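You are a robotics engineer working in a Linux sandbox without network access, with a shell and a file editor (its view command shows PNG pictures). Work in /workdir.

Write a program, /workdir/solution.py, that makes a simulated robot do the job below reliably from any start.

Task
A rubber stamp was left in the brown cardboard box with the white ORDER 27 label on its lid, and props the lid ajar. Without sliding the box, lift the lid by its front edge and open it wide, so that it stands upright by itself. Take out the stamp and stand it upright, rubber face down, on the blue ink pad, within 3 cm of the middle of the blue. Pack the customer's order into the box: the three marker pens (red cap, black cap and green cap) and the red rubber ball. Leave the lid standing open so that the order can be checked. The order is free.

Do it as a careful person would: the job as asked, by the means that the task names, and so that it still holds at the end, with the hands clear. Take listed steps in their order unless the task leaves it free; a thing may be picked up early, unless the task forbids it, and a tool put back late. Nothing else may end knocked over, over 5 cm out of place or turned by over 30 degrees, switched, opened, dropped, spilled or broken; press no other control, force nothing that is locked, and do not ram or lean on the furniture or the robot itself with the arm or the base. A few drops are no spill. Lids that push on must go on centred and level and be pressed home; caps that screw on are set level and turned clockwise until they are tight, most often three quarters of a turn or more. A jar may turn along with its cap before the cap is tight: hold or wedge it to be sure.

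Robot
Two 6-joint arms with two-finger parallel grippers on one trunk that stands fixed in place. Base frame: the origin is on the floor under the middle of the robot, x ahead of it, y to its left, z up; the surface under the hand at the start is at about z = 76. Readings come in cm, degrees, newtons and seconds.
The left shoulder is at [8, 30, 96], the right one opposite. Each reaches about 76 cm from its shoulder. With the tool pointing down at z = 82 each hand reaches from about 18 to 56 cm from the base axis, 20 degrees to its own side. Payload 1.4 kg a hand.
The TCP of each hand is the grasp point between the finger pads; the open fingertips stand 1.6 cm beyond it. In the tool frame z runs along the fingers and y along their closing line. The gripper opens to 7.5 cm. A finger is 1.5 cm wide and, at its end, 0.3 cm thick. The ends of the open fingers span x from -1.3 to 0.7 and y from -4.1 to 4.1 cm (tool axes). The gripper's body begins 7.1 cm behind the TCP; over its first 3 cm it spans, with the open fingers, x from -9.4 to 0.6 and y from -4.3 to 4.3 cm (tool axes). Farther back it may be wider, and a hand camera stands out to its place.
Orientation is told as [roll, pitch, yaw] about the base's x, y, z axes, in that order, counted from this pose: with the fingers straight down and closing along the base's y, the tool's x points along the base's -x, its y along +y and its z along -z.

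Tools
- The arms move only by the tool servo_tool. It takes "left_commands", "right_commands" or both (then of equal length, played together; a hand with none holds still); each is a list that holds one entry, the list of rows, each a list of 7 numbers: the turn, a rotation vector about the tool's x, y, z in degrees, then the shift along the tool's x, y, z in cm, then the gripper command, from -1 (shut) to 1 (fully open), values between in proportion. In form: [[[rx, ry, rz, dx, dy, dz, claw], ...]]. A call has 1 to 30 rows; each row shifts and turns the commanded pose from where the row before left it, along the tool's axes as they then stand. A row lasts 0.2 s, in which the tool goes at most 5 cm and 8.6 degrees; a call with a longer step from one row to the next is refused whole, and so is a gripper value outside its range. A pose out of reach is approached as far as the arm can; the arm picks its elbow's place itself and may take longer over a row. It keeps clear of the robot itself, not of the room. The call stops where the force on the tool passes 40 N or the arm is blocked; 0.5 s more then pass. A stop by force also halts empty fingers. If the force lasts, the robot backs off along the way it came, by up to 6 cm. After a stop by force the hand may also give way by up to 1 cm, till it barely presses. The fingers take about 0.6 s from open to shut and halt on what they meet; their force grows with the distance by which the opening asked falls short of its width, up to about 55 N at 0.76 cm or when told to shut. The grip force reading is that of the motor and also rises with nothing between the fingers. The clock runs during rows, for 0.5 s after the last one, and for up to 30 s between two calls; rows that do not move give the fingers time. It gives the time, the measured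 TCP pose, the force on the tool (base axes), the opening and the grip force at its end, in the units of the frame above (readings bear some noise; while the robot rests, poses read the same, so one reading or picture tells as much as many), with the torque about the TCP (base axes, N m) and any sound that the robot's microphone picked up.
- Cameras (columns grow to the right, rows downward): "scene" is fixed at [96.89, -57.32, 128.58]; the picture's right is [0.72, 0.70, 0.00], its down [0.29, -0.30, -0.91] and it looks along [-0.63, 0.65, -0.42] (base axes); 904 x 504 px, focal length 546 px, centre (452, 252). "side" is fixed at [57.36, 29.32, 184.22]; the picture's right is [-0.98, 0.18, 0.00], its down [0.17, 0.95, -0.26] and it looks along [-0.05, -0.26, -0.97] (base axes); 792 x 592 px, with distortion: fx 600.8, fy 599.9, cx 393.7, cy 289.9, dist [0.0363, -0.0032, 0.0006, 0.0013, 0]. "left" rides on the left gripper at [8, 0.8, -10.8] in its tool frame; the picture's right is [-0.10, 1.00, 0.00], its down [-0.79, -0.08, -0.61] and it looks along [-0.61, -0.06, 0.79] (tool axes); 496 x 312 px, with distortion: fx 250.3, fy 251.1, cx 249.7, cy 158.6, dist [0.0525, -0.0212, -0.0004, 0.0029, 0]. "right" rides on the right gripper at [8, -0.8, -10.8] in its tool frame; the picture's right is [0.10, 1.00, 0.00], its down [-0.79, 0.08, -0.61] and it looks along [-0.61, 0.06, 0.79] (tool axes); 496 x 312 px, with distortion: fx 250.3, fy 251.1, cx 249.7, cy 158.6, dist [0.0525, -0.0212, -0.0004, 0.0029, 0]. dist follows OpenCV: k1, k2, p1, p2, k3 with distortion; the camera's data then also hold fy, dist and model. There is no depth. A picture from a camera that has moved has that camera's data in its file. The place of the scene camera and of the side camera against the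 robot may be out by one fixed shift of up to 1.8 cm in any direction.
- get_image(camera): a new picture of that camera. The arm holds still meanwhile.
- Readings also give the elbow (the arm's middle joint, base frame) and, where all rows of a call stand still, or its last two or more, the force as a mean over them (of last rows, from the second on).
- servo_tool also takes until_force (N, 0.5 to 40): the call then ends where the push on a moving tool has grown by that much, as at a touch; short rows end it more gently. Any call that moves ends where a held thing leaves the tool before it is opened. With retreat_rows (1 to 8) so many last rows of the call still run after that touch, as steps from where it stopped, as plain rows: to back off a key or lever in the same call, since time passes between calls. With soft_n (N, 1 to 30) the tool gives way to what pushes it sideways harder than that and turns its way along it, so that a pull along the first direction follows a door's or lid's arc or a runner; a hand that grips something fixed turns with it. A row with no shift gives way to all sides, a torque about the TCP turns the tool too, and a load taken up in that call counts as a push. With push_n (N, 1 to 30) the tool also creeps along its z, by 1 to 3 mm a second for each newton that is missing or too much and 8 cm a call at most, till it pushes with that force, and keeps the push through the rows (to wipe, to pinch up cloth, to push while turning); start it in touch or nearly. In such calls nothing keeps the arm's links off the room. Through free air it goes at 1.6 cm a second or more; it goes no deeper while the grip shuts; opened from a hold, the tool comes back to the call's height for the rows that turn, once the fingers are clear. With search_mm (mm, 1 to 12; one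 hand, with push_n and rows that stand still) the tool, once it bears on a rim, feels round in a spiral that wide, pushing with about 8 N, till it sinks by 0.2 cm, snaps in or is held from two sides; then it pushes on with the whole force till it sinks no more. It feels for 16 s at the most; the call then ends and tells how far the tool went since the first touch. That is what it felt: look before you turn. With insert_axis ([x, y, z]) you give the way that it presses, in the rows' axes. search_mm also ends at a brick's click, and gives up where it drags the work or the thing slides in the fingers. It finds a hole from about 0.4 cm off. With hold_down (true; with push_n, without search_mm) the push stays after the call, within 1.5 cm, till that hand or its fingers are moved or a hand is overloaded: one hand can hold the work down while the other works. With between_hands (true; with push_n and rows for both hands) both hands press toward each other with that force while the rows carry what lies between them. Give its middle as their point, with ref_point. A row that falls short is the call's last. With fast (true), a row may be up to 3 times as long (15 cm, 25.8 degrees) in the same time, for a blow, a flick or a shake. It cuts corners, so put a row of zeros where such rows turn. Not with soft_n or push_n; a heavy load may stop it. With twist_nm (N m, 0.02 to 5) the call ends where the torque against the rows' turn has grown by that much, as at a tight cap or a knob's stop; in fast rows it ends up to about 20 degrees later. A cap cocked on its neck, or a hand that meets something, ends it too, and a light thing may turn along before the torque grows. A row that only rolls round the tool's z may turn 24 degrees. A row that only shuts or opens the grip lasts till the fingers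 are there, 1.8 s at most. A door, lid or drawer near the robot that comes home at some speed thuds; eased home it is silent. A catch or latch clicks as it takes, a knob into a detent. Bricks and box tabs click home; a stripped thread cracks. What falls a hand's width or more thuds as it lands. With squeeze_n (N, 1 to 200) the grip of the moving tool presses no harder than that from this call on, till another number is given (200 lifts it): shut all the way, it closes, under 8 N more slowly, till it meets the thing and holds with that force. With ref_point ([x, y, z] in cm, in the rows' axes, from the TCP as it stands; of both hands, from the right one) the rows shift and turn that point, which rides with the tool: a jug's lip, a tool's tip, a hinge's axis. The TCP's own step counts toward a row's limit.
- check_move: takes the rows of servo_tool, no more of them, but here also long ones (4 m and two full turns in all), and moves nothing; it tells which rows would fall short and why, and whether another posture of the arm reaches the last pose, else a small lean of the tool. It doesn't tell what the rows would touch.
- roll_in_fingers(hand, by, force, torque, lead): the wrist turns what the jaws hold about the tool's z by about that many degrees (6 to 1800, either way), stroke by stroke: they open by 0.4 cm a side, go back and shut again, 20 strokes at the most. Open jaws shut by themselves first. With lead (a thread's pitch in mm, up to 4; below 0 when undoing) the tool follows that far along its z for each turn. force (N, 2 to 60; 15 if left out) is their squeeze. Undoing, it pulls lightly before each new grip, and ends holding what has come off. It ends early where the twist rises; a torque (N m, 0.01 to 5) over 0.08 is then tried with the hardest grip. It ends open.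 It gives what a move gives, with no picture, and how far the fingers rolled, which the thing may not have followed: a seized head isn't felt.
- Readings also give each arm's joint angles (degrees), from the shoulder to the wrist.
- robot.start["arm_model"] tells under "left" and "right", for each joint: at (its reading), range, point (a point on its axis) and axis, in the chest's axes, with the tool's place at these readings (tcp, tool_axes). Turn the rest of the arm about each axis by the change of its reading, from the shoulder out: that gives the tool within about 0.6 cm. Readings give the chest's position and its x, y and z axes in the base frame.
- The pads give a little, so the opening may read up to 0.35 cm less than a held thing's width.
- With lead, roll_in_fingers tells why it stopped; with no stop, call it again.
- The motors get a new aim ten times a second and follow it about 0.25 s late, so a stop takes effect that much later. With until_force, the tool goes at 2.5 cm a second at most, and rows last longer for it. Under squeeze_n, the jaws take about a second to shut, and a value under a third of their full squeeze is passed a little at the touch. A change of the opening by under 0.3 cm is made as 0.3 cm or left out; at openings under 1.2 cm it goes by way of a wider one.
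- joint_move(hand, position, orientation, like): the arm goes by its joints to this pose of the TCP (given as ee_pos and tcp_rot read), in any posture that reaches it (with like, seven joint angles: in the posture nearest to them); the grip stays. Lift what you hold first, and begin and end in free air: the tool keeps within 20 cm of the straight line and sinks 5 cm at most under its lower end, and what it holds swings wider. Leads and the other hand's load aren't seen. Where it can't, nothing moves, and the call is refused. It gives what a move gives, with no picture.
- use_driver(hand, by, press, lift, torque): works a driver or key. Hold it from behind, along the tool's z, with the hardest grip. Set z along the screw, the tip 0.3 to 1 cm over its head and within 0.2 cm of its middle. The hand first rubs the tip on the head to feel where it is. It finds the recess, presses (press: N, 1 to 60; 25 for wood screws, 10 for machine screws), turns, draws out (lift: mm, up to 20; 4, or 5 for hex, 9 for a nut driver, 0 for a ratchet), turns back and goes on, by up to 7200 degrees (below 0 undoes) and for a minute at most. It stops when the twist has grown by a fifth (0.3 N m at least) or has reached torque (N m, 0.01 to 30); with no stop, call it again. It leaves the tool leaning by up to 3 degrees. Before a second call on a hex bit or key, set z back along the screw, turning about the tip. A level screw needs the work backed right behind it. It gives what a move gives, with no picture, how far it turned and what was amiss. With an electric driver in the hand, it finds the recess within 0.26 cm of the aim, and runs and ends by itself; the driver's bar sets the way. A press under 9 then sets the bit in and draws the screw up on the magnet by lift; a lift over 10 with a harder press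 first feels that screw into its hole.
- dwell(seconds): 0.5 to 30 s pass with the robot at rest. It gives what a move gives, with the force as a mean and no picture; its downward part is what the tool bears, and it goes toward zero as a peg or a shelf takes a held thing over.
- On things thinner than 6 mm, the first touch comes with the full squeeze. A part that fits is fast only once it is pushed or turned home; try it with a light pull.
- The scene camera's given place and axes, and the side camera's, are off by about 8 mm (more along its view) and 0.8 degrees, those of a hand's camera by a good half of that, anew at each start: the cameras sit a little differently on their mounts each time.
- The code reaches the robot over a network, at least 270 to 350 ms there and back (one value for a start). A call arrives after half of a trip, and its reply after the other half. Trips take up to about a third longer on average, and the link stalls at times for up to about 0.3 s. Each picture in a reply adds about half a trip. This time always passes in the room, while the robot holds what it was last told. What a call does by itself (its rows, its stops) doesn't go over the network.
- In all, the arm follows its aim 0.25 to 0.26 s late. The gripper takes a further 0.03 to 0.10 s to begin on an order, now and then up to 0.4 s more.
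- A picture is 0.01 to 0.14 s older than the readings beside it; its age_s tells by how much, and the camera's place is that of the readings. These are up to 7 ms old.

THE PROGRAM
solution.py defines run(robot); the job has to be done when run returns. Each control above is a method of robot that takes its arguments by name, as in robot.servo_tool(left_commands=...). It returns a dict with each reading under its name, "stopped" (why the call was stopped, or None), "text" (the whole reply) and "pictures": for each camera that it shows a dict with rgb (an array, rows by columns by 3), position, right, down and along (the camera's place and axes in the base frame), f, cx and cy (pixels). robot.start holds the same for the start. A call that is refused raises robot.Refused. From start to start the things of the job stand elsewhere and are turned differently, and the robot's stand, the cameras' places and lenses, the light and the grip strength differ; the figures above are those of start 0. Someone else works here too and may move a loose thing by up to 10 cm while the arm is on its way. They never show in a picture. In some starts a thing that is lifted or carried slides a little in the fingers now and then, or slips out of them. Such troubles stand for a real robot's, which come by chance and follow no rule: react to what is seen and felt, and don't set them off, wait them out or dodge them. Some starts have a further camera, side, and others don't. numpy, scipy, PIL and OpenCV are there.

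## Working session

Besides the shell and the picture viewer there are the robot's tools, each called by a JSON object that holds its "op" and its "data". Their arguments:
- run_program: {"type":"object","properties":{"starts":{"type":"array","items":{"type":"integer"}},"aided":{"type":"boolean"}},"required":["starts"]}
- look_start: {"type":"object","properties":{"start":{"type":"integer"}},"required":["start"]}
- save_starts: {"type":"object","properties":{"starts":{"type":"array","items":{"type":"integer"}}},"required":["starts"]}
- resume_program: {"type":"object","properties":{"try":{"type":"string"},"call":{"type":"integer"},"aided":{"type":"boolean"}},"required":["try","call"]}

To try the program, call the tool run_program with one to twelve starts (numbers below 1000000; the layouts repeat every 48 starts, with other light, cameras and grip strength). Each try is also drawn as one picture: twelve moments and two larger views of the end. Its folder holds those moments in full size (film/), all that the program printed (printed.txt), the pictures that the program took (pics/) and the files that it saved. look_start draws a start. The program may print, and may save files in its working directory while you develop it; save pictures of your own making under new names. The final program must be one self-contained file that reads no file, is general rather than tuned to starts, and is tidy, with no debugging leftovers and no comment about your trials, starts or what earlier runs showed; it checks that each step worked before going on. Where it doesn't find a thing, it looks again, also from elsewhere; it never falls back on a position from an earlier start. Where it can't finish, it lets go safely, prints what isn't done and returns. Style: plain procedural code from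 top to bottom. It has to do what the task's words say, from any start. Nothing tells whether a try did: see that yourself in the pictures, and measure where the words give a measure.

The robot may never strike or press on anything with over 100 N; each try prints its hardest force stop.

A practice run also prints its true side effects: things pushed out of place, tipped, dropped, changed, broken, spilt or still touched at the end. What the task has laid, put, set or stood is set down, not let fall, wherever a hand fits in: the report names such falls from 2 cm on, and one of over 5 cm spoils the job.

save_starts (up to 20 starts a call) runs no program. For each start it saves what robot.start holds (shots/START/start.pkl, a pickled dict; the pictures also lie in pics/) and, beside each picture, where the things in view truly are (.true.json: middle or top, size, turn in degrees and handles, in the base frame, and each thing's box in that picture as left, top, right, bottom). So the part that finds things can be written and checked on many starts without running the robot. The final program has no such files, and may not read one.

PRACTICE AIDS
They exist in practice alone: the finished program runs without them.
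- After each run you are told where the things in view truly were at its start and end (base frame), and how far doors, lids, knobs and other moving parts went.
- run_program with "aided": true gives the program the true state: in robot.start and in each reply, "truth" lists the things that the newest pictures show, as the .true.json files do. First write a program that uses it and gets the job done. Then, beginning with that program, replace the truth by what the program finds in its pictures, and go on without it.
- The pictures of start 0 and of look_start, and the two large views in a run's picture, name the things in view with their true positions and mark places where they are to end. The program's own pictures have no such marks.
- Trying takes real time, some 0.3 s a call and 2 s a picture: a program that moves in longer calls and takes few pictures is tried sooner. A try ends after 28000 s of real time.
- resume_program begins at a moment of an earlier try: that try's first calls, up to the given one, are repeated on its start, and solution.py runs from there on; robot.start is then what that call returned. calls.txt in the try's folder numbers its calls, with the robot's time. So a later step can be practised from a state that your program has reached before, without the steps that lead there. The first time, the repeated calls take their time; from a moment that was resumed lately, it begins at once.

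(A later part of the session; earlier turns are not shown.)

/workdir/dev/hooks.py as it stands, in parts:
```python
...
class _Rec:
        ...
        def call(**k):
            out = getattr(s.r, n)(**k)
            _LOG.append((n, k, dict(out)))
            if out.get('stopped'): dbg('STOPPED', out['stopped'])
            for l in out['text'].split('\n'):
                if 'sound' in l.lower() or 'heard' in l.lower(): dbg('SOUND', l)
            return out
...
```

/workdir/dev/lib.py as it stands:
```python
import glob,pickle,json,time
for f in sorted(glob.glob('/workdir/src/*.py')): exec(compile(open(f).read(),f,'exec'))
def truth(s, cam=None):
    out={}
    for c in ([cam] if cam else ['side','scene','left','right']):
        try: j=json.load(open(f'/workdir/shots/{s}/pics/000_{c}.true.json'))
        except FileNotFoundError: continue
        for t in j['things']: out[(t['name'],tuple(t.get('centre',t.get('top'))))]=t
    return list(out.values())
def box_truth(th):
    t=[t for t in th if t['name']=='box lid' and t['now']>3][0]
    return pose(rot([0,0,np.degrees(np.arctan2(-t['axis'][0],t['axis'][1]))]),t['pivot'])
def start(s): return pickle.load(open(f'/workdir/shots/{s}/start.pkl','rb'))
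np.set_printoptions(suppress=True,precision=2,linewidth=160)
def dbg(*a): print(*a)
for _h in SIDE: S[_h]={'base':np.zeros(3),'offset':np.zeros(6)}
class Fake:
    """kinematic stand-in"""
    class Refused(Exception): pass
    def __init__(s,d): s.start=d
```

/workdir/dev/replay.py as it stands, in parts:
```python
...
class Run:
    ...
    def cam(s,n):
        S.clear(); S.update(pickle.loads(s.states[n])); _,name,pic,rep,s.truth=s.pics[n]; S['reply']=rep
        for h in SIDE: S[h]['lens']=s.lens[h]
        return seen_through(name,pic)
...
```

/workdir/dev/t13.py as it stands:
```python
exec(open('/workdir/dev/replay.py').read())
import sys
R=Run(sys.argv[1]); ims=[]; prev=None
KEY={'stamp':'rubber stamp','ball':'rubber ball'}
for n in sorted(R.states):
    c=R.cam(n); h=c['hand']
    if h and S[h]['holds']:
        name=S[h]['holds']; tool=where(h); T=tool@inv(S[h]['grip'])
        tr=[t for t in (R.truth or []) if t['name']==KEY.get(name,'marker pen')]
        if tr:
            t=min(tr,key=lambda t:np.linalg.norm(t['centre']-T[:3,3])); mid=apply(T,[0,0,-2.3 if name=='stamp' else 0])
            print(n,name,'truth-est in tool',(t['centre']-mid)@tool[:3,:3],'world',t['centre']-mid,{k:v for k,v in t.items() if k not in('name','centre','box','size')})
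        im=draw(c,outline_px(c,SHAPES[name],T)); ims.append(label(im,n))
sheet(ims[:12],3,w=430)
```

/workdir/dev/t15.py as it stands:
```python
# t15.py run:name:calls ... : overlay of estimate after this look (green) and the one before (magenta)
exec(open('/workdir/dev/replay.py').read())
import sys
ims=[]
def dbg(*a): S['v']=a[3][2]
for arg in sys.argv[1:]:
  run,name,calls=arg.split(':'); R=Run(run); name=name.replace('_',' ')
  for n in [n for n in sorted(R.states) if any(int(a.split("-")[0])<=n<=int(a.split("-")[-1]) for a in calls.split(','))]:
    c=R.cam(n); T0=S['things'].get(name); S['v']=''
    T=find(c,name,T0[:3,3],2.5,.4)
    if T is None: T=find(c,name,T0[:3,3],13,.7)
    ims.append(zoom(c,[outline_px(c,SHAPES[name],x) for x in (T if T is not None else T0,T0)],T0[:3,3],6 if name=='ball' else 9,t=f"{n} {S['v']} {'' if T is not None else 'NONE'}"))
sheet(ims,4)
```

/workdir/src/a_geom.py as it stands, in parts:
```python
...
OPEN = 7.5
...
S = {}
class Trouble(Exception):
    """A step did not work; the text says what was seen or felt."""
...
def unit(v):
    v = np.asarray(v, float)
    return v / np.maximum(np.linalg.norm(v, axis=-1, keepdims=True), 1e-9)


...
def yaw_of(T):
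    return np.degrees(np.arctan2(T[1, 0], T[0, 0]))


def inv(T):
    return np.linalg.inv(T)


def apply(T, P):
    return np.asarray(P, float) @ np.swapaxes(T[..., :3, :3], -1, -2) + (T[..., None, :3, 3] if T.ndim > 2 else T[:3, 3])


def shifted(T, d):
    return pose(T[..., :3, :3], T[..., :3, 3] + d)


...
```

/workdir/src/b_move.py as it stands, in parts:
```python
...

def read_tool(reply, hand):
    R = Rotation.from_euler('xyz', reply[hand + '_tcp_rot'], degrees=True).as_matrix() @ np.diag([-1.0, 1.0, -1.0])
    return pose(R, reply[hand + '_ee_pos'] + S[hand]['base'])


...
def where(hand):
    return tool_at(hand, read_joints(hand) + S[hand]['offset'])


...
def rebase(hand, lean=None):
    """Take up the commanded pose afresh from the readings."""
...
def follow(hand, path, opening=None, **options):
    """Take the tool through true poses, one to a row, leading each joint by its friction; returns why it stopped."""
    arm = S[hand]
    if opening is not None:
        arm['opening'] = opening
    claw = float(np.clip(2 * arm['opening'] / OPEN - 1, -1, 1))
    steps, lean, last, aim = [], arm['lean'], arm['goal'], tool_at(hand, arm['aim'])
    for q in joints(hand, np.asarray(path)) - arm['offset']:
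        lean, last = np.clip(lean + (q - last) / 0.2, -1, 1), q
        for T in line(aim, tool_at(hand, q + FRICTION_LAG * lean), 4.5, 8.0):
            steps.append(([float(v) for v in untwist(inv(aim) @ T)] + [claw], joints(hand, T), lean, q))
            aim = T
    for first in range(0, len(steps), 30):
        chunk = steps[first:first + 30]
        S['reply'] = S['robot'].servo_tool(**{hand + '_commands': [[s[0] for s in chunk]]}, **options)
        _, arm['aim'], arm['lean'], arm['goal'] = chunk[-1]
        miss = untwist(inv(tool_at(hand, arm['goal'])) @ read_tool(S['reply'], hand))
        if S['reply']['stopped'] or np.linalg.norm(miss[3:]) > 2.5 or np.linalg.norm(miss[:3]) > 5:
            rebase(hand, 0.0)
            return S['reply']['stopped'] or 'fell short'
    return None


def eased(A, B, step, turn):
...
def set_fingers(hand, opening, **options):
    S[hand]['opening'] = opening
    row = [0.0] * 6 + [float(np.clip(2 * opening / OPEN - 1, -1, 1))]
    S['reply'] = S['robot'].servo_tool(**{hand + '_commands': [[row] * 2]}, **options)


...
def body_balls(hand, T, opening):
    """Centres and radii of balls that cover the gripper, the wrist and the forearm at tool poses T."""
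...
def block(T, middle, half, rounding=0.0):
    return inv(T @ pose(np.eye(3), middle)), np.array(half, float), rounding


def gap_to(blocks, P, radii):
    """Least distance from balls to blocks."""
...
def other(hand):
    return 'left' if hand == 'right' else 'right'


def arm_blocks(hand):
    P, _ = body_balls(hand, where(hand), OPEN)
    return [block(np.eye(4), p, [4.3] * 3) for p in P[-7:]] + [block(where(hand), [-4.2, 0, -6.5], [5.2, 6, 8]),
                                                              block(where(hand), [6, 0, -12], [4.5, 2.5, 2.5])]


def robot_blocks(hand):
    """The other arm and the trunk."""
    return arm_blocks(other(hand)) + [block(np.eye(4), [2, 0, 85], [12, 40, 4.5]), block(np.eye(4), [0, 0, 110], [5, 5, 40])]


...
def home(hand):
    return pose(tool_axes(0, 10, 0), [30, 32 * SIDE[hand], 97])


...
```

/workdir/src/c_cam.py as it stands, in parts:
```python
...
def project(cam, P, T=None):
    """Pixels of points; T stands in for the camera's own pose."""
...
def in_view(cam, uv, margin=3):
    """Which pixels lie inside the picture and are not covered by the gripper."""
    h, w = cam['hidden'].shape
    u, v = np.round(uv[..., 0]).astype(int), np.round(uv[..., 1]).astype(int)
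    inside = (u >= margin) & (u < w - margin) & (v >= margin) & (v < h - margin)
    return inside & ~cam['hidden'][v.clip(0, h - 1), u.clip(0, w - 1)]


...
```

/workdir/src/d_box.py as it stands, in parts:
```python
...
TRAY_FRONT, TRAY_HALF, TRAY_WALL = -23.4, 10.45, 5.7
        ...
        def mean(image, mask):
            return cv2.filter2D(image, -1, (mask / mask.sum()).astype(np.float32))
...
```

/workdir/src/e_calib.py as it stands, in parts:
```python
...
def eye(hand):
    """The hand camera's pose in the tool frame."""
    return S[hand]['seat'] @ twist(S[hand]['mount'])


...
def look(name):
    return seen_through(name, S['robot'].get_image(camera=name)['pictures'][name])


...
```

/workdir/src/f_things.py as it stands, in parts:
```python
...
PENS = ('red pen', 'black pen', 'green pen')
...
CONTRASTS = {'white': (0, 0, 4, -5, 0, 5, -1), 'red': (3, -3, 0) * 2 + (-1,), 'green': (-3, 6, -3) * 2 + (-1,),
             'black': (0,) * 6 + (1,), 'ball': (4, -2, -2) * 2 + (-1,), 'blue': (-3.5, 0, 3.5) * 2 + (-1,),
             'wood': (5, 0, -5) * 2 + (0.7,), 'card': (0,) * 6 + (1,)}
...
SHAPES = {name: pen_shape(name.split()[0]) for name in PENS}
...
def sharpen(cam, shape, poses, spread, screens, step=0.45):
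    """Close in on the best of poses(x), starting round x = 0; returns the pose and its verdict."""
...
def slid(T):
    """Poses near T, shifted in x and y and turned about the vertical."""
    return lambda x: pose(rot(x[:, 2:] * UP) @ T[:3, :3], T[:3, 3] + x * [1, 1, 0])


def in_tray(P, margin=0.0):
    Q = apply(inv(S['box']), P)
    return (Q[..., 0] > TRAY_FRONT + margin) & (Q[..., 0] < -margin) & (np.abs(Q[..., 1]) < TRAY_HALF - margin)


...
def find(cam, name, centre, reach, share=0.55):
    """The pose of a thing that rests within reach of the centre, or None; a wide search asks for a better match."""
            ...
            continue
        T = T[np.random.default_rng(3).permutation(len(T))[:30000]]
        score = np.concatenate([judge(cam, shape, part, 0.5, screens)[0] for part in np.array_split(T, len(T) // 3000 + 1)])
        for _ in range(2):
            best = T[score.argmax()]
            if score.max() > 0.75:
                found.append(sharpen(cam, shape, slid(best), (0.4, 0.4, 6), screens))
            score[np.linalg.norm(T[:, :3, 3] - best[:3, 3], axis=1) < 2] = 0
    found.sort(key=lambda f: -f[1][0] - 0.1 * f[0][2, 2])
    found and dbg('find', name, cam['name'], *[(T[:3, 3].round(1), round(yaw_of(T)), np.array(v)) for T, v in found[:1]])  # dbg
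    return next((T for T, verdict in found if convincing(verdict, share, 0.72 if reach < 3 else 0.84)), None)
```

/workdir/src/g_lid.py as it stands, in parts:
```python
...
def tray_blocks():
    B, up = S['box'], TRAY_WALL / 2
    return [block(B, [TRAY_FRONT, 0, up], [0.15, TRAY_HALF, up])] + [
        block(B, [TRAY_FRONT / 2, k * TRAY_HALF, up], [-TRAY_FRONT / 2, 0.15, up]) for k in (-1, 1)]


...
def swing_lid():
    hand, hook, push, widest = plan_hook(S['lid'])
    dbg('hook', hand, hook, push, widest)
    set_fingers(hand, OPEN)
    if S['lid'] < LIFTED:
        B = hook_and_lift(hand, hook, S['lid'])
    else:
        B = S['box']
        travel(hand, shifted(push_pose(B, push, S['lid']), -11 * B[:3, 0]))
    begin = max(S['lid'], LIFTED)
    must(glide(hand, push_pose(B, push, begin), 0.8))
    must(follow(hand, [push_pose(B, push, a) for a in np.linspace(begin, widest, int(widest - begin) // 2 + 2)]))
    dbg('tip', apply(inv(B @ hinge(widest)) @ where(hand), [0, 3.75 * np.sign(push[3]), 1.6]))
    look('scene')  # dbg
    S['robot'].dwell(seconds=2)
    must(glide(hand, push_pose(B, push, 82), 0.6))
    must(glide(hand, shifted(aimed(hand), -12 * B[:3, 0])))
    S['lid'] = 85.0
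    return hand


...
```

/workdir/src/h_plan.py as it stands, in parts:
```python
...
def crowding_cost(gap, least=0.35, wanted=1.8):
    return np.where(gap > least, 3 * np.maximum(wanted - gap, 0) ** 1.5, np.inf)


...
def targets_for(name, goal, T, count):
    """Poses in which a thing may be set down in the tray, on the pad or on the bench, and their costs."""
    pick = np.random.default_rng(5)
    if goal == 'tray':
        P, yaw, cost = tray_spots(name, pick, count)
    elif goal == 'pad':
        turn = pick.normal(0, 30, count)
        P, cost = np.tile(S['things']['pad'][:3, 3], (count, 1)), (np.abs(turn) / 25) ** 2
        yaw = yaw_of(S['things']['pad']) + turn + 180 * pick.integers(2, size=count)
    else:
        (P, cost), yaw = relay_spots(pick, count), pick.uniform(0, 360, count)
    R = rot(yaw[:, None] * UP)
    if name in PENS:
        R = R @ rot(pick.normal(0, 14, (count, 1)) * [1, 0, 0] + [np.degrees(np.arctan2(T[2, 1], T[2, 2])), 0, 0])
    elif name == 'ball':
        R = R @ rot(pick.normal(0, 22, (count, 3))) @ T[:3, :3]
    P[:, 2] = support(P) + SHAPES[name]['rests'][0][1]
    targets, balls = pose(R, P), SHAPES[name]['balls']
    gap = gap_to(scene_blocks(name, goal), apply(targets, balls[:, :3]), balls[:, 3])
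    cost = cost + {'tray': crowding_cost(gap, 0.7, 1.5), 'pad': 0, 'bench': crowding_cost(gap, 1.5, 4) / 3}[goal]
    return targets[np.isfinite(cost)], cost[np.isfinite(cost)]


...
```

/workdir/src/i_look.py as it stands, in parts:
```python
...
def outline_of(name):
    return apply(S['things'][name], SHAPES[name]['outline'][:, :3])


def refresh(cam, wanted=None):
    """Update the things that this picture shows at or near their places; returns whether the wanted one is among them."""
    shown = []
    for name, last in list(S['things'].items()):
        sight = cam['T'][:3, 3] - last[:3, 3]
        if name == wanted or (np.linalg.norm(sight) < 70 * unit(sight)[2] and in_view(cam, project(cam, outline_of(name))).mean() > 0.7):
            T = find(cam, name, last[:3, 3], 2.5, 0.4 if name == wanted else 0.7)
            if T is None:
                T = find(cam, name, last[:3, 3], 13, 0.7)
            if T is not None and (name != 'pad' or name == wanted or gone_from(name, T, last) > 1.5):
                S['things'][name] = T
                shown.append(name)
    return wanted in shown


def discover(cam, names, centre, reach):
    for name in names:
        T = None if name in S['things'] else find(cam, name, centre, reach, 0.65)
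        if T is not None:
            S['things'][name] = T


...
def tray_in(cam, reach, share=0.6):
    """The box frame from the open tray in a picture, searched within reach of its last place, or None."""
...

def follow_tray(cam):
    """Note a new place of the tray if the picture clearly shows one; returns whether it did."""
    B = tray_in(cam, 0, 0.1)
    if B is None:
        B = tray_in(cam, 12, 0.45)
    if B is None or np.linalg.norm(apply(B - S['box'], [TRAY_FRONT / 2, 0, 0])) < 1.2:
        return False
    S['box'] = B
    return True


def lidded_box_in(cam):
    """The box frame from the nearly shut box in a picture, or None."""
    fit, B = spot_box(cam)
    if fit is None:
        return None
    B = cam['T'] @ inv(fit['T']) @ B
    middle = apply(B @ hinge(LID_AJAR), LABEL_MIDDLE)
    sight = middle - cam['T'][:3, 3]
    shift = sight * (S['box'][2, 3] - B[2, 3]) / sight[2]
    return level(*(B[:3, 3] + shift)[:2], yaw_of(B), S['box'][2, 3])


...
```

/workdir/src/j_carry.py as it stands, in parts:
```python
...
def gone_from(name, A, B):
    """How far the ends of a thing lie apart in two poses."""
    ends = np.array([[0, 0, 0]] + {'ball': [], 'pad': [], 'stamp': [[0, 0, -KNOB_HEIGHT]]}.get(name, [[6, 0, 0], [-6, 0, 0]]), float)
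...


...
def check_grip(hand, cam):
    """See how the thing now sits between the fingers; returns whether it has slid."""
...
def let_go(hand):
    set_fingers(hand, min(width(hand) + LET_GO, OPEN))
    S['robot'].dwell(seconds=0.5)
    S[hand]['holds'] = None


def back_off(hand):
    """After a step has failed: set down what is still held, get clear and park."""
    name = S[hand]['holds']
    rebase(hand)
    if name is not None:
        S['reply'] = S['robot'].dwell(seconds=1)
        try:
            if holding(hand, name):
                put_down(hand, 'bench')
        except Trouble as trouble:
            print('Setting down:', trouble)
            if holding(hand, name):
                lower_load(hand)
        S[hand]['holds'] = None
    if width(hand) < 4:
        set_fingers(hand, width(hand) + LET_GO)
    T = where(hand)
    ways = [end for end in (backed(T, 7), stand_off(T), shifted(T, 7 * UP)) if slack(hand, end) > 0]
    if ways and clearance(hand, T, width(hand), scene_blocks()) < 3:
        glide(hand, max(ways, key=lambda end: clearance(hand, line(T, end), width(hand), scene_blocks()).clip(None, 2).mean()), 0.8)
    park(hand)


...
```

View /workdir/dev/m.png

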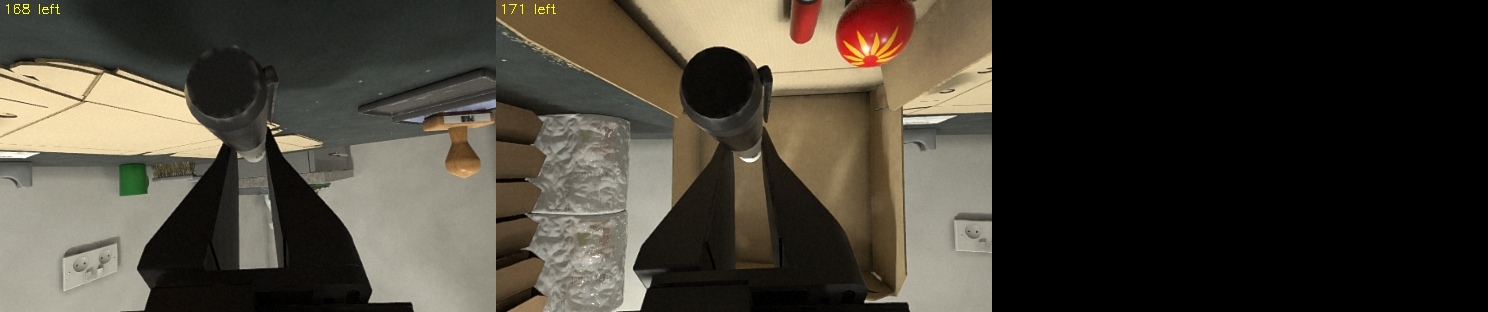

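```bash
cd /workdir; python dev/t13.py 013_start8; python - <<'E'
exec(open('/workdir/dev/replay.py').read())
R=Run('013_start8')
for i in range(156,180):
    n,k,o=R.L[i]
    pens=[(t['centre'],t['yaw']) for t in (o.get('truth') or []) if t['name']=='marker pen']
    print(i+1,n,o.get('left_ee_pos'),o.get('left_wrist_force'),pens)
E
grep -n 'black pen' runs/013_start8/out.txt | cut -c1-150 | tail -22
```

```text
71 stamp truth-est in tool [-0.08 -0.17  0.5 ] world [ 0.46 -0.2  -0.19] {'yaw': -90.0, 'tilt': 1, 'foot_top_z': [82.8, 90.7], 'handles': [[63.6, -5.2, 88.9]]}
74 stamp truth-est in tool [-0.39 -0.29  0.48] world [0.57 0.36 0.1 ] {'yaw': -28.0, 'tilt': 1, 'foot_top_z': [81.7, 89.7], 'handles': [[44.5, 48.6, 87.9]]}
97 ball truth-est in tool [-0.35  0.03  0.38] world [ 0.5  -0.07 -0.09] {'yaw': 162.0, 'tilt': 5, 'foot_top_z': [80.0, 84.9]}
99 ball truth-est in tool [-0.29 -0.06  0.41] world [ 0.26 -0.4  -0.16] {'yaw': 115.0, 'tilt': 21, 'foot_top_z': [83.3, 89.4]}
134 red pen truth-est in tool [ 0.33 -0.01 -0.22] world [-0.39 -0.03 -0.08] {'yaw': 4.0, 'tilt': 167, 'foot_top_z': [80.1, 82.4]}
136 red pen truth-est in tool [ 0.75  0.15 -0.47] world [-0.87  0.14 -0.17] {'yaw': -1.0, 'tilt': 158, 'foot_top_z': [83.1, 86.1]}
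168 black pen truth-est in tool [ 1.39 -0.01 -1.44] world [-0.89 -1.79 -0.08] {'yaw': -117.0, 'tilt': 21, 'foot_top_z': [80.2, 82.6]}
171 black pen truth-est in tool [ 1.38  0.08 -1.39] world [-1.94  0.23 -0.13] {'yaw': 175.0, 'tilt': 26, 'foot_top_z': [84.6, 87.3]}
192 green pen truth-est in tool [ 0.12 -0.19 -0.06] world [-0.14 -0.19 -0.02] {'yaw': 0.0, 'tilt': 18, 'foot_top_z': [80.2, 82.7]}
194 green pen truth-est in tool [ 0.16 -0.24 -0.02] world [-0.14 -0.25 -0.07] {'yaw': 0.0, 'tilt': 19, 'foot_top_z': [83.3, 85.9]}
157 get_image None None [([60.8, -2.9, 77.0], -1.0), ([57.0, 19.0, 76.9], -115.0), ([51.0, -25.0, 76.9], 0.0)]
158 servo_tool [54.16, 13.8, 84.82] [-2.6, 2.8, -1.3] [([60.8, -2.9, 77.0], -1.0), ([57.0, 19.0, 76.9], -115.0), ([51.0, -25.0, 76.9], 0.0)]
159 servo_tool [54.23, 13.74, 84.95] [5.1, -3.3, -1.3] [([60.8, -2.9, 77.0], -1.0), ([57.0, 19.0, 76.9], -115.0), ([51.0, -25.0, 76.9], 0.0)]
160 servo_tool [54.88, 15.11, 84.9] [-7.3, 4.8, 0.3] [([60.8, -2.9, 77.0], -1.0), ([57.0, 19.0, 76.9], -115.0), ([51.0, -25.0, 76.9], 0.0)]
161 get_image None None [([60.8, -2.9, 77.0], -1.0), ([57.0, 19.0, 76.9], -115.0), ([51.0, -25.0, 76.9], 0.0)]
162 servo_tool [55.89, 16.61, 80.53] [-0.1, 0.8, 2.0] [([60.8, -2.9, 77.0], -1.0), ([57.0, 19.0, 76.9], -115.0), ([51.0, -25.0, 76.9], 0.0)]
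163 servo_tool [55.75, 16.72, 80.07] [-0.2, -0.5, 1.4] [([60.8, -2.9, 77.0], -1.0), ([57.0, 19.0, 76.9], -115.0), ([51.0, -25.0, 76.9], 0.0)]
164 get_image None None [([60.8, -2.9, 77.0], -1.0), ([57.0, 19.0, 76.9], -115.0), ([51.0, -25.0, 76.9], 0.0)]
165 servo_tool [57.53, 19.98, 77.93] [-1.0, 0.4, 1.6] [([60.8, -2.9, 77.0], -1.0), ([57.0, 19.0, 76.9], -115.0), ([51.0, -25.0, 76.9], 0.0)]
166 servo_tool [57.35, 20.17, 77.58] [2.8, -2.6, 1.0] [([60.8, -2.9, 77.0], -1.0), ([56.7, 19.1, 76.9], -117.0), ([51.0, -25.0, 76.9], 0.0)]
167 servo_tool [57.4, 20.28, 82.15] [-0.2, -0.6, -1.7] [([60.8, -2.9, 77.0], -1.0), ([56.7, 19.2, 81.4], -117.0), ([51.0, -25.0, 76.9], 0.0)]
168 get_image None None [([60.8, -2.9, 77.0], -1.0), ([56.7, 19.2, 81.4], -117.0), ([51.0, -25.0, 76.9], 0.0)]
169 servo_tool [60.96, -6.37, 88.92] [-13.2, 9.7, -1.7] [([60.8, -2.9, 77.0], -1.0), ([59.8, -6.2, 87.9], 175.0), ([51.0, -25.0, 76.9], 0.0)]
170 servo_tool [60.91, -6.28, 86.96] [-3.5, 1.9, 2.3] [([60.8, -2.9, 77.0], -1.0), ([59.7, -6.1, 86.0], 175.0), ([51.0, -25.0, 76.9], 0.0)]
171 get_image None None [([60.8, -2.9, 77.0], -1.0), ([59.7, -6.1, 86.0], 175.0), ([51.0, -25.0, 76.9], 0.0)]
172 servo_tool [60.97, -6.38, 80.06] [-4.9, 3.7, 2.7] [([60.4, -2.8, 77.0], -1.0), ([59.9, -6.1, 79.1], 175.0), ([51.0, -25.0, 76.9], 0.0)]
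173 servo_tool [60.88, -6.16, 79.34] [3.2, -4.1, 0.4] [([60.3, -2.8, 77.0], -2.0), ([59.7, -6.0, 78.3], 175.0), ([51.0, -25.0, 76.9], 0.0)]
174 servo_tool [60.79, -6.06, 78.37] [-4.6, 3.4, 1.7] [([60.2, -2.8, 77.0], -2.0), ([59.6, -5.9, 77.4], 175.0), ([51.0, -25.0, 76.9], 0.0)]
175 servo_tool [60.77, -6.11, 78.41] [-0.2, -0.3, -0.3] [([60.2, -2.8, 77.0], -2.0), ([59.6, -6.0, 77.1], 175.0), ([51.0, -25.0, 76.9], 0.0)]
176 dwell [60.77, -6.11, 78.41] [0.5, 0.4, 0.7] [([60.2, -2.8, 77.0], -2.0), ([59.6, -6.0, 77.1], 175.0), ([51.0, -25.0, 76.9], 0.0)]
177 servo_tool [60.86, -6.16, 86.08] [4.2, -4.0, -1.6] [([60.2, -2.8, 77.0], -2.0), ([59.6, -6.0, 77.1], 175.0), ([51.0, -25.0, 76.9], 0.0)]
178 servo_tool [29.98, 32.12, 97.23] [4.4, -0.5, 1.2] [([60.2, -2.8, 77.0], -2.0), ([59.6, -6.0, 77.1], 175.0), ([51.0, -25.0, 76.9], 0.0)]
179 servo_tool [29.96, 32.13, 97.21] [2.1, -1.1, 0.8] [([60.2, -2.8, 77.0], -2.0), ([59.6, -6.0, 77.1], 175.0), ([51.0, -25.0, 76.9], 0.0)]
180 get_image None None [([60.2, -2.8, 77.0], -2.0), ([59.6, -6.0, 77.1], 175.0), ([51.0, -25.0, 76.9], 0.0)]
19:[30 66s] find black pen side (([51.5 8.4 76.9]) 5 ([1.05 1.   0.53 0.63]))
20:[30 66s] find black pen side (([57.1 19.  76.9]) -117 ([1.7 1.  1.  1. ]))
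30:[62 147s] find black pen right (([57.1 19.4 76.9]) -115 ([1.66 1.   0.96 1.  ]))
46:[87 219s] find black pen left (([56.7 19.1 76.9]) -118 ([1.7 1.  1.  1. ]))
60:[110 278s] find black pen left (([56.9 18.9 76.9]) -117 ([1.43 0.75 0.97 0.78]))
83:[151 370s] find black pen left (([57.  19.1 76.9]) -117 ([1.61 1.   0.91 1.  ]))
86:[152 376s] plan black pen left tray 13.18 4.4 tilt 47.67
87:[154 386s] find black pen left (([57.  19.2 76.9]) -116 ([1.57 0.86 1.   0.88]))
88:[157 390s] find black pen left (([57.6 20.6 76.9]) -116 ([1.58 1.   0.91 0.92]))
89:[158 393s] plan black pen left tray 13.0 4.4 tilt 48.15
90:[161 400s] find black pen left (([57.1 19.6 76.9]) -116 ([1.55 0.86 1.   0.83]))
91:[164 404s] find black pen left (([57.8 20.7 76.9]) -116 ([1.6  1.   0.95 0.85]))
94:[168 413s] grip black pen 1.58 [-1.4 -0.2  3. ] [1.28 0.71 0.67 1.  ] [1.07 0.39 0.78 0.73]
95:[168 413s] place black pen tray 8.43 [175.09 -15.02  -1.22   1.  ] tilt 48.49
96:[171 422s] grip black pen 1.58 [ 0.4 -0.2 -6. ] [0.92 0.46 0.64 0.41] [0.63 0.39 0.85 0.07]
101:[180 448s] find black pen right (([59.5 -6.  77.1]) 174 ([1.7 1.  1.  1. ]))
103:[182 452s] find black pen right (([59.4 -6.3 77.1]) -180 ([1.42 0.79 0.97 0.78]))
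116:[203 499s] find black pen right (([59.7 -6.  77.1]) 174 ([1.49 0.82 0.98 0.78]))
```

```bash
cd /workdir; python dev/t15.py 013_start8:black_pen:151,154,157,161,164 013_start8:red_pen:121-131
```

```text
(no output)
```

View /workdir/dev/m.png

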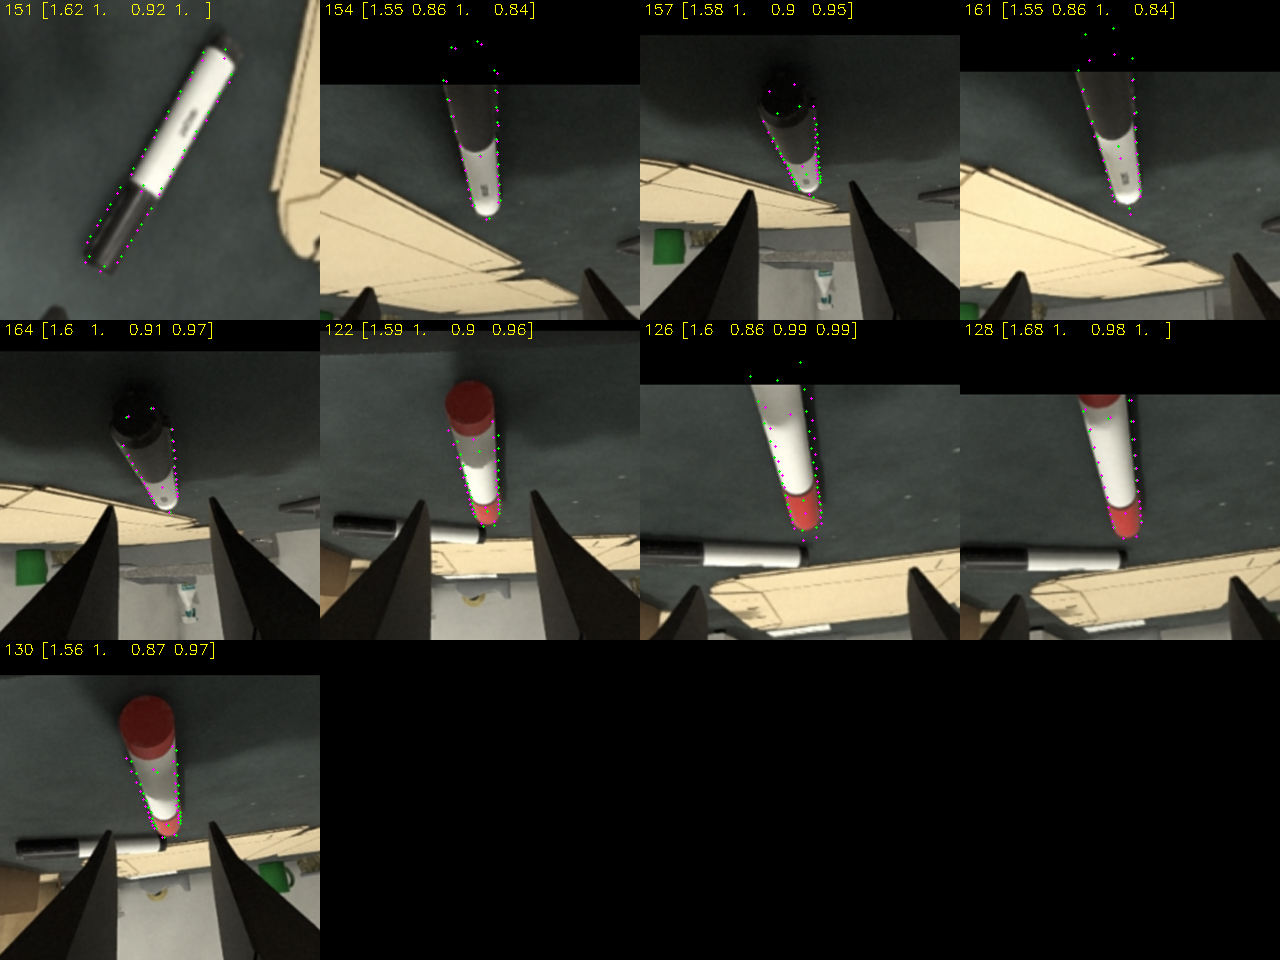

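```bash
cd /workdir; cat > dev/t17.py <<'E'
exec(open('/workdir/dev/replay.py').read())
import sys
def dbg(*a): pass
rows=[]
for run in sys.argv[1:]:
    R=Run(run)
    for n in sorted(R.states):
        c=R.cam(n); h=c['hand']
        if not h or S[h]['holds'] or not R.truth or S['lid']<60: continue
        for name,T0 in list(S['things'].items()):
            if name not in PENS: continue
            tr=[t for t in R.truth if t['name']=='marker pen']
            if not tr: continue
            t=min(tr,key=lambda t:np.linalg.norm((t['centre']-T0[:3,3])[:2])); p=np.array(t['centre'],float)
            if np.linalg.norm((p-T0[:3,3])[:2])>3: continue
            p[2]=T0[2,3]; sight=c['T'][:3,3]-p; d=np.linalg.norm(sight)
            if d>45 or in_view(c,project(c,apply(shifted(T0,p-T0[:3,3]),SHAPES[name]['outline'][:,:3]))).mean()<.5: continue
            T=find(c,name,p,2.5,.4)
            if T is None: rows.append((abs(unit(sight)@T0[:3,0]),sight[2]/d,d,np.nan,np.nan,np.nan)); continue
            e=T[:3,3]-p; a=(yaw_of(T)-t['yaw']+90)%180-90
            rows.append((abs(unit(sight)@T0[:3,0]),sight[2]/d,d,e@T[:3,0],e@T[:3,1],a))
r=np.array(rows)
for lo,hi in ((0,.3),(.3,.5),(.5,.65),(.65,.75),(.75,.85),(.85,.92),(.92,1)):
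    m=r[(r[:,0]>=lo)&(r[:,0]<hi)]
    print(lo,hi,len(m),'miss',np.isnan(m[:,3]).sum(),'med',np.nanmedian(np.abs(m[:,3:]),0),'max',np.nanmax(np.abs(m[:,3:]),0))
E
python dev/t17.py 012 013_start0 013_start8 013_start14 013_start28; python - <<'E'
exec(open('/workdir/dev/replay.py').read())
R=Run('013_start28')
print(R.L[160][2]['text'][:900])
E
```

```text
0 0.3 66 miss 7 med [0.27 0.27 1.23] max [ 3.7   1.41 51.05]
0.3 0.5 44 miss 0 med [0.69 0.61 1.19] max [ 3.23  3.49 87.62]
0.5 0.65 16 miss 0 med [0.66 0.52 0.34] max [ 1.71  0.91 16.69]
0.65 0.75 14 miss 4 med [0.24 0.58 0.68] max [2.11 1.83 5.48]
0.75 0.85 28 miss 13 med [0.45 0.18 0.75] max [ 2.88  1.   15.82]
0.85 0.92 26 miss 11 med [0.25 0.17 0.47] max [1.14 1.21 1.09]
0.92 1 9 miss 4 med [0.96 0.19 0.95] max [ 1.77  2.54 29.87]
time: 376.8
left_ee_pos: [32.4, 31.9, 97.1]
left_tcp_rot: [1.1, -12.1, -2.6]
left_wrist_force: [0.6, 0.1, -1.2]
left_mean force: [0.02, 0.35, -0.08]
left_torque: [-0.01, 0.02, -0.02]
left_width: 7.51
left_finger_force: 0.0
left_joint angles: [-3.3, -3.3, 0.0, 109.0, 62.2, 89.9, -5.8]
left_elbow: [6.5, 30.01, 122.39]
right_ee_pos: [41.67, -45.69, 82.02]
right_tcp_rot: [4.0, -53.9, -48.6]
right_wrist_force: [-0.7, 0.0, 0.0]
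right_mean force: [-0.77, -0.17, 0.4]
right_torque: [0.0, -0.05, -0.05]
right_width: 2.99
right_finger_force: 0.1
right_joint angles: [-16.8, 16.7, 0.0, 144.6, -32.1, 111.5, 19.5]
right_elbow: [15.2, -32.79, 121.29]
right hand out of reach, approached as far as the arm can: row 1 (row 1: the arm can't take that pose from this posture; short by 0.0 cm and 6.0 degrees)
right joints allow a turn about the tool's z of: [100.0, -140.0]
chest position: [0.01, -0.01, 95.98]
ch
```

```bash
cd /workdir; python - <<'E'
import re
def sub(f,a,b,n=1):
    s=open(f).read(); assert s.count(a)>=1,(f,a); open(f,'w').write(s.replace(a,b) if n==0 else s.replace(a,b,n))

# --- calls to the robot
sub('src/b_move.py','''def read_tool(reply, hand):''','''def call(tool, **arguments):
    try:
        return getattr(S['robot'], tool)(**arguments)
    except S['robot'].Refused as refusal:
        raise Trouble('the robot refused a call: %s' % refusal)


def wait(seconds):
    S['reply'] = call('dwell', seconds=seconds)


def read_tool(reply, hand):''')
sub('src/b_move.py',"S['robot'].servo_tool(**{hand + '_commands': [[s[0] for s in chunk]]}, **options)","call('servo_tool', **{hand + '_commands': [[s[0] for s in chunk]]}, **options)")
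sub('src/b_move.py',"S['robot'].servo_tool(**{hand + '_commands': [[row] * 2]}, **options)","call('servo_tool', **{hand + '_commands': [[row] * 2]}, **options)")
sub('src/b_move.py','''            return S['reply']['stopped'] or 'fell short'
''','''            return S['reply']['stopped'] or 'fell short'
    if 'out of reach' in S['reply']['text']:
        rebase(hand)
''')
sub('src/e_calib.py',"S['robot'].get_image(camera=name)","call('get_image', camera=name)")
sub('src/g_lid.py',"    look('scene')  # dbg\n    S['robot'].dwell(seconds=2)","    wait(2)")
sub('src/j_carry.py',"S['robot'].dwell(seconds=0.5)","wait(0.5)")
sub('src/j_carry.py',"S['reply'] = S['robot'].dwell(seconds=1)","wait(1)")

# --- the other arm is parked in every plan
sub('src/b_move.py','''def arm_blocks(hand):
    P, _ = body_balls(hand, where(hand), OPEN)
    return [block(np.eye(4), p, [4.3] * 3) for p in P[-7:]] + [block(where(hand), [-4.2, 0, -6.5], [5.2, 6, 8]),
                                                              block(where(hand), [6, 0, -12], [4.5, 2.5, 2.5])]


def robot_blocks(hand):
    """The other arm and the trunk."""
    return arm_blocks(other(hand)) + [block(np.eye(4), [2, 0, 85], [12, 40, 4.5]), block(np.eye(4), [0, 0, 110], [5, 5, 40])]
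''','''def arm_blocks(hand, parked=False):
    T = home(hand) if parked else where(hand)
    return ([block(np.eye(4), p, [4.3] * 3) for p in body_balls(hand, T, OPEN)[0][-7:]]
            + [block(T, [-4.2, 0, -6.5], [5.2, 6, 8]), block(T, [6, 0, -12], [4.5, 2.5, 2.5])])


def robot_blocks(hand, parked=False):
    """The other arm, where it is or where it will be parked, and the trunk."""
    return arm_blocks(other(hand), parked) + [block(np.eye(4), [2, 0, 85], [12, 40, 4.5]), block(np.eye(4), [0, 0, 110], [5, 5, 40])]
''')
sub('src/h_plan.py','robot_blocks(hand)','robot_blocks(hand, True)',0)
sub('src/h_plan.py','''    cost = cost + {'tray': crowding_cost(gap, 0.7, 1.5), 'pad': 0,''','''    front = gap_to(tray_blocks()[:1], apply(targets, balls[:, :3]), balls[:, 3])
    cost = cost + {'tray': crowding_cost(gap, 0.7, 1.5) + crowding_cost(front, 1.2, 2.8) / 2, 'pad': 0,
                  ''')
sub('src/f_things.py',"'ball': (4, -2, -2) * 2 + (-1,)","'ball': (4, -2, -2, 0, -0.8, -0.8, -1)")
E
grep -n "cost + {" -A2 src/h_plan.py; cat dev/t_plan.py
```

```text
111:    cost = cost + {'tray': crowding_cost(gap, 0.7, 1.5) + crowding_cost(front, 1.2, 2.8) / 2, 'pad': 0,
112-                   'bench': crowding_cost(gap, 1.5, 4) / 3}[goal]
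113-    return targets[np.isfinite(cost)], cost[np.isfinite(cost)]
exec(open('/workdir/dev/replay.py').read())
import sys
def setup(s):
    st=start(s); take_over(Fake(st)); B=S['box']=box_truth(truth(s)); tr=S['things']
    for t in truth(s):
        if t['name']=='marker pen':
            y=apply(inv(B),t['centre'])[1]; tr[('green' if y<0 else 'red' if y<23 else 'black')+' pen']=level(*t['centre'][:2],t['yaw'],76.9)
        if t['name']=='rubber ball': tr['ball']=level(*t['centre'][:2],0,78.25)
        if t['name']=='ink pad' and 'top' in t: tr['pad']=level(*t['top'][:2],t['yaw'],77.45)
    S['bench']=[T[:3,3] for T in tr.values()]
    S['reply']=dict(st)
    for h in SIDE: S['reply'][h+'_ee_pos']=home(h)[:3,3]; S['reply'][h+'_tcp_rot']=[0,-10,0]
    return B
def tilt(T): return round(np.degrees(np.arccos(-T[2,2])))
if __name__=='__main__':
  for s in [int(a) for a in sys.argv[1:]]:
    B=setup(s); t0=time.time(); o=f'{s} {B[:2,3].round()} '
    o+=str(plan_hook(7.7)[1:]).replace('np.float64','')+'\n   '
    S['lid']=86; S['things']['stamp']=B@level(-12.6,0,-90,6.3)
    for name in ('stamp','ball')+PENS:
        for k in range(3):
            try: p=plan_move(name)
            except Trouble as e: o+=f'FAIL {name}; '; S['things'].pop(name); break
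            S['things'][name]=p['target']; Q=inv(B)@p['target']
            o+=f"{name[:3]} {p['hand'][0]} {p['goal'][:1]} c{p['cost']:.1f} t{tilt(p['grasp'])} ({Q[0,3]:.0f},{Q[1,3]:.0f},{yaw_of(Q):.0f}); "
            if p['goal']!='bench': break
    print(o,'%.0fs'%(time.time()-t0),flush=True)
```

```bash
cd /workdir; cat > dev/ed.py <<'E'
def sub(f,a,b,n=1):
    f='/workdir/src/'+f; s=open(f).read(); assert s.count(a)>=1,(f,a); open(f,'w').write(s.replace(a,b) if n==0 else s.replace(a,b,n))
def between(f,a,b,new):
    """replace from the start of a up to (not including) b"""
    f='/workdir/src/'+f; s=open(f).read(); i=s.index(a); j=s.index(b,i+1) if b else len(s); open(f,'w').write(s[:i]+new+s[j:])
E
python - <<'E'
exec(open('/workdir/dev/ed.py').read())
sub('f_things.py','''    found.sort(key=lambda f: -f[1][0] - 0.1 * f[0][2, 2])
''','''    last = S['things'].get(name)
    if last is not None:
        found.append(sharpen(cam, shape, slid(last), (0.35, 0.35, 3), screens))
        found[-1][1][0] += 0.04
    found.sort(key=lambda f: -f[1][0] - 0.1 * f[0][2, 2])
''')
between('i_look.py','def refresh(','def discover(','''def steadied(cam, name, T, last):
    """A pen that is seen from near its end does not show how far off it lies; that is then kept from before."""
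    axis = T[:3, 0]
    along = (T - last)[:3, 3] @ axis
    if name in PENS and abs(unit((T - cam['T'])[:3, 3]) @ axis) > 0.75 and gone_from(name, T, last) < 3:
        return shifted(T, -along * axis)
    return T


def refresh(cam, wanted=None):
    """Update the things that this picture shows at or near their places; returns whether the wanted one is among them."""
    shown = []
    for name, last in list(S['things'].items()):
        sight = cam['T'][:3, 3] - last[:3, 3]
        if name == wanted or (np.linalg.norm(sight) < 70 * unit(sight)[2] and in_view(cam, project(cam, outline_of(name))).mean() > 0.7):
            T = find(cam, name, last[:3, 3], 2.5, 0.4 if name == wanted else 0.7)
            if T is None:
                T = find(cam, name, last[:3, 3], 13, 0.7)
            if T is not None and (name != 'pad' or name == wanted or gone_from(name, T, last) > 1.5):
                S['things'][name] = steadied(cam, name, T, last)
                shown.append(name)
    return wanted in shown


''')
between('i_look.py','def follow_tray(','def lidded_box_in(','''def box_shift(B):
    corners = [[x, y, 0] for x in (TRAY_FRONT, 0) for y in (-TRAY_HALF, TRAY_HALF)]
    return np.linalg.norm(apply(B, corners) - apply(S['box'], corners), axis=1).max()


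def move_box(B):
    """Note a new place of the box and of what is in it."""
    for name, T in S['things'].items():
        if in_tray(T[:3, 3]):
            S['things'][name] = B @ inv(S['box']) @ T
    S['box'] = B


def follow_tray(cam):
    """Note a new place of the tray if this picture or a fixed camera clearly shows one; returns whether it did."""
    B = tray_in(cam, 0, 0.1)
    if B is not None and box_shift(B) < 1.5:
        return False
    for cam in itertools.chain([cam], map(look, sorted(S['fixed'], reverse=True))):
        B = tray_in(cam, 12, 0.45)
        if B is not None:
            moved = box_shift(B) > 2
            if moved:
                move_box(B)
            return moved
    return False


''')
E
cat > dev/t14.py <<'E'
exec(open('/workdir/dev/replay.py').read())
import sys
mode=sys.argv[1]
for run in sys.argv[2:]:
  R=Run(run); B0=None
  for n in sorted(R.states):
    c=R.cam(n); h=c['hand']
    if S['lid']<80: continue
    if B0 is None: B0=S['box']
    S['box']=B0
    if mode=='grip' and h and S[h]['holds']: print(run,n,end=' '); check_grip(h,c)
    if mode=='tray' and ((h and S[h]['holds'] and in_tray(where(h)[:3,3])) or not h):
        print(run,n,end=' '); tray_in(c,0,.1); print('      ',end='');  tray_in(c,12,.45)
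E
python dev/t14.py tray 013_start8 013_start0 013_start28 | sed 's/  */ /g' | paste - - | cut -c1-170
```

```text
013_start8 53 tray scene 0 [ 0.68 -0.11 0.61] [1.64 0.99 0.95 1. ]	 tray scene 12 [ 0.68 -0.11 0.61] [1.64 0.99 0.95 1. ]
013_start8 54 tray side 0 [0.52 0.04 0. ] [1.67 0.95 1. 1. ]	 tray side 12 [0.52 0.04 0. ] [1.67 0.95 1. 1. ]
013_start8 56 tray side 0 [ 0.48 0.02 -0.01] [1.7 1. 1. 1. ]	 tray side 12 [ 0.48 0.02 -0.01] [1.7 1. 1. 1. ]
013_start8 57 tray scene 0 [ 1.73 -0.01 0.51] [1.62 0.96 0.97 0.95]	 tray scene 12 [ 1.73 -0.01 0.51] [1.62 0.96 0.97 0.95]
013_start8 71 tray left 0 [ 0.11 1.2 -0.37] [0.84 0.24 0.82 0.54]	 tray left 12 [ 0.16 1.97 -0.05] [0.86 0.22 0.82 0.59]
013_start8 75 tray side 0 [ 0.49 0.03 -0.01] [1.68 1. 1. 0.98]	 tray side 12 [ 0.49 0.03 -0.01] [1.68 1. 1. 0.98]
013_start8 99 tray left 0 [2.05 0.02 0.23] [1.21 0.42 0.97 0.86]	 tray left 12 [-2.27 0.5 -1.86] [1.21 0.45 0.79 0.95]
013_start8 136 tray left 0 [ 0.82 -0.21 0.11] [1.17 0.51 0.96 0.73]	 tray left 12 [-4.31 4.38 -0.74] [1.21 0.61 0.83 0.82]
013_start8 171 tray left 0 [-0.41 0.88 -0.49] [1.09 0.4 0.86 0.76]	 tray left 12 [1.38 8.31 0.36] [1.11 0.47 0.75 0.82]
013_start8 194 tray right 0 [ 0.04 0.83 -0.07] [1.16 0.43 0.9 0.82]	 tray right 12 [ 1.01 9.38 -0.01] [1.16 0.58 0.77 0.82]
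013_start0 51 tray scene 0 [-0.76 0.4 -0.31] [1.08 0.67 0.77 0.64]	 tray scene 12 [-0.76 0.4 -0.31] [1.08 0.67 0.77 0.64]
013_start0 52 tray side 0 [-0.08 -0.26 -0.05] [1.45 1. 1. 0.65]	 tray side 12 [-0.33 -0.16 1.48] [1.4 1. 0.94 0.65]
013_start0 54 tray side 0 [ 0.02 -0.09 -0.02] [1.44 1. 0.99 0.65]	 tray side 12 [ 0.02 -0.09 -0.02] [1.44 1. 0.99 0.65]
013_start0 55 tray scene 0 [0.6 0.1 0.16] [1.18 0.81 0.78 0.7 ]	 tray scene 12 [0.62 0.1 0.17] [1.18 0.81 0.78 0.7 ]
013_start0 70 tray left 0 [ 1.4 0.04 -0.58] [0.96 0.31 0.98 0.59]	 tray left 12 [-17.59 0.61 -15.57] [1.06 0.52 0.69 0.76]
013_start0 74 tray side 0 [-0.24 -0.27 -0.07] [1.43 1. 1. 0.62]	 tray side 12 [-0.32 0.38 1.46] [1.4 1. 0.94 0.65]
013_start0 75 tray scene 0 [0.44 0.15 0.11] [1.18 0.81 0.77 0.7 ]	 tray scene 12 [1.38 0.26 0.4 ] [1.17 0.81 0.77 0.7 ]
013_start0 145 tray right 0 [ 0.29 0.98 -0.09] [1.3 0.58 0.89 0.91]	 tray right 12 [1.44 2.84 0.2 ] [1.31 0.69 0.82 0.91]
013_start0 174 tray left 0 [0.77 1.28 0.34] [1.15 0.48 0.92 0.75]	 tray left 12 [0.87 8.26 6.64] [1.09 0.63 0.54 0.89]
013_start0 176 tray left 0 [0.41 1.21 0.33] [1.16 0.49 0.91 0.76]	 tray left 12 [-10.37 5.49 -3. ] [1.19 0.58 0.72 0.9 ]
013_start0 178 tray left 0 [0.33 0.73 0.08] [1.05 0.4 0.94 0.67]	 tray left 12 [-5.81 2.47 -1.66] [1.11 0.41 0.75 0.85]
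013_start0 180 tray left 0 [0.22 1.9 0.22] [1.02 0.39 0.87 0.68]	 tray left 12 [23.72 8.81 7.14] [1.06 0.52 0.66 0.79]
013_start0 182 tray left 0 [0.77 1.15 0.3 ] [1. 0.33 0.92 0.66]	 tray left 12 [18.44 10.53 5.09] [1.02 0.46 0.78 0.68]
013_start0 204 tray right 0 [ 0.1 0.88 -0.12] [1.25 0.52 0.91 0.86]	 tray right 12 [3.51 3.51 0.8 ] [1.29 0.57 0.83 0.95]
013_start0 206 tray right 0 [-0.62 0.34 -0.35] [1.04 0.35 0.88 0.72]	 tray right 12 [-0.42 3.48 -0.35] [1.16 0.39 0.89 0.86]
013_start0 228 tray right 0 [ 0.79 -0.64 -0.09] [0.99 0.3 0.91 0.68]	 tray right 12 [2.51 3.74 1.99] [0.99 0.36 0.53 0.82]
013_start28 55 tray scene 0 [0.36 0.04 0.36] [1.45 0.92 0.96 0.77]	 tray scene 12 [0.36 0.04 0.36] [1.45 0.92 0.96 0.77]
013_start28 56 tray side 0 [0.45 0.25 0.31] [1.15 0.53 0.99 0.66]	 tray side 12 [-0.16 0.31 2.11] [1.2 0.55 0.94 0.75]
013_start28 58 tray side 0 [ 0.32 -0.36 0.34] [0.74 0.11 1. 0.45]	 tray side 12 [ 1.25 15.22 2.58] [0.89 0.34 0.84 0.53]
013_start28 59 tray scene 0 [-0.05 -0.02 0.16] [1.52 0.99 0.95 0.82]	 tray scene 12 [-0.05 -0.02 0.16] [1.52 0.99 0.95 0.82]
013_start28 73 tray right 0 [-0.03 0.04 0.68] [0.97 0.34 0.98 0.59]	 tray right 12 [-4.91 -4.15 12.59] [1.04 0.57 0.73 0.68]
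013_start28 77 tray side 0 [-0.49 -0.2 -0.06] [1.46 0.96 0.98 0.71]	 tray side 12 [-0.48 -0.2 -0.06] [1.46 0.96 0.98 0.71]
013_start28 78 tray scene 0 [ 0.34 -0.05 0.18] [1.51 0.99 0.96 0.79]	 tray scene 12 [-0.89 -0.1 0.05] [1.5 0.99 0.96 0.79]
013_start28 104 tray right 0 [-0.4 0.07 0.06] [1.28 0.66 0.99 0.72]	 tray right 12 [-1.4 -0.17 -0.97] [1.26 0.69 1. 0.67]
013_start28 129 tray right 0 [ 0.19 0.8 -0.11] [1.08 0.48 0.88 0.67]	 tray right 12 [-9.07 1.68 -2.21] [1.05 0.51 0.68 0.76]
013_start28 151 tray right 0 [-1.59 0.98 -0.7 ] [1.1 0.49 0.92 0.67]	 tray right 12 [-0.01 2.64 -0.24] [1.12 0.49 0.96 0.68]
013_start28 153 tray right 0 [-0.16 -0.22 0.26] [1.11 0.46 0.94 0.71]	 tray right 12 [0.87 5.72 0.49] [1.12 0.58 0.83 0.7 ]
013_start28 155 tray right 0 [0.32 0.69 0.6 ] [0.91 0.42 0.72 0.57]	 tray right 12 [-1.37 8.59 -0.13] [1.02 0.47 0.79 0.66]
013_start28 182 tray right 0 [ 0.02 -0.03 -0.11] [1.16 0.58 1. 0.63]	 tray right 12 [19.04 5.37 5.81] [1.05 0.77 0.64 0.68]
```

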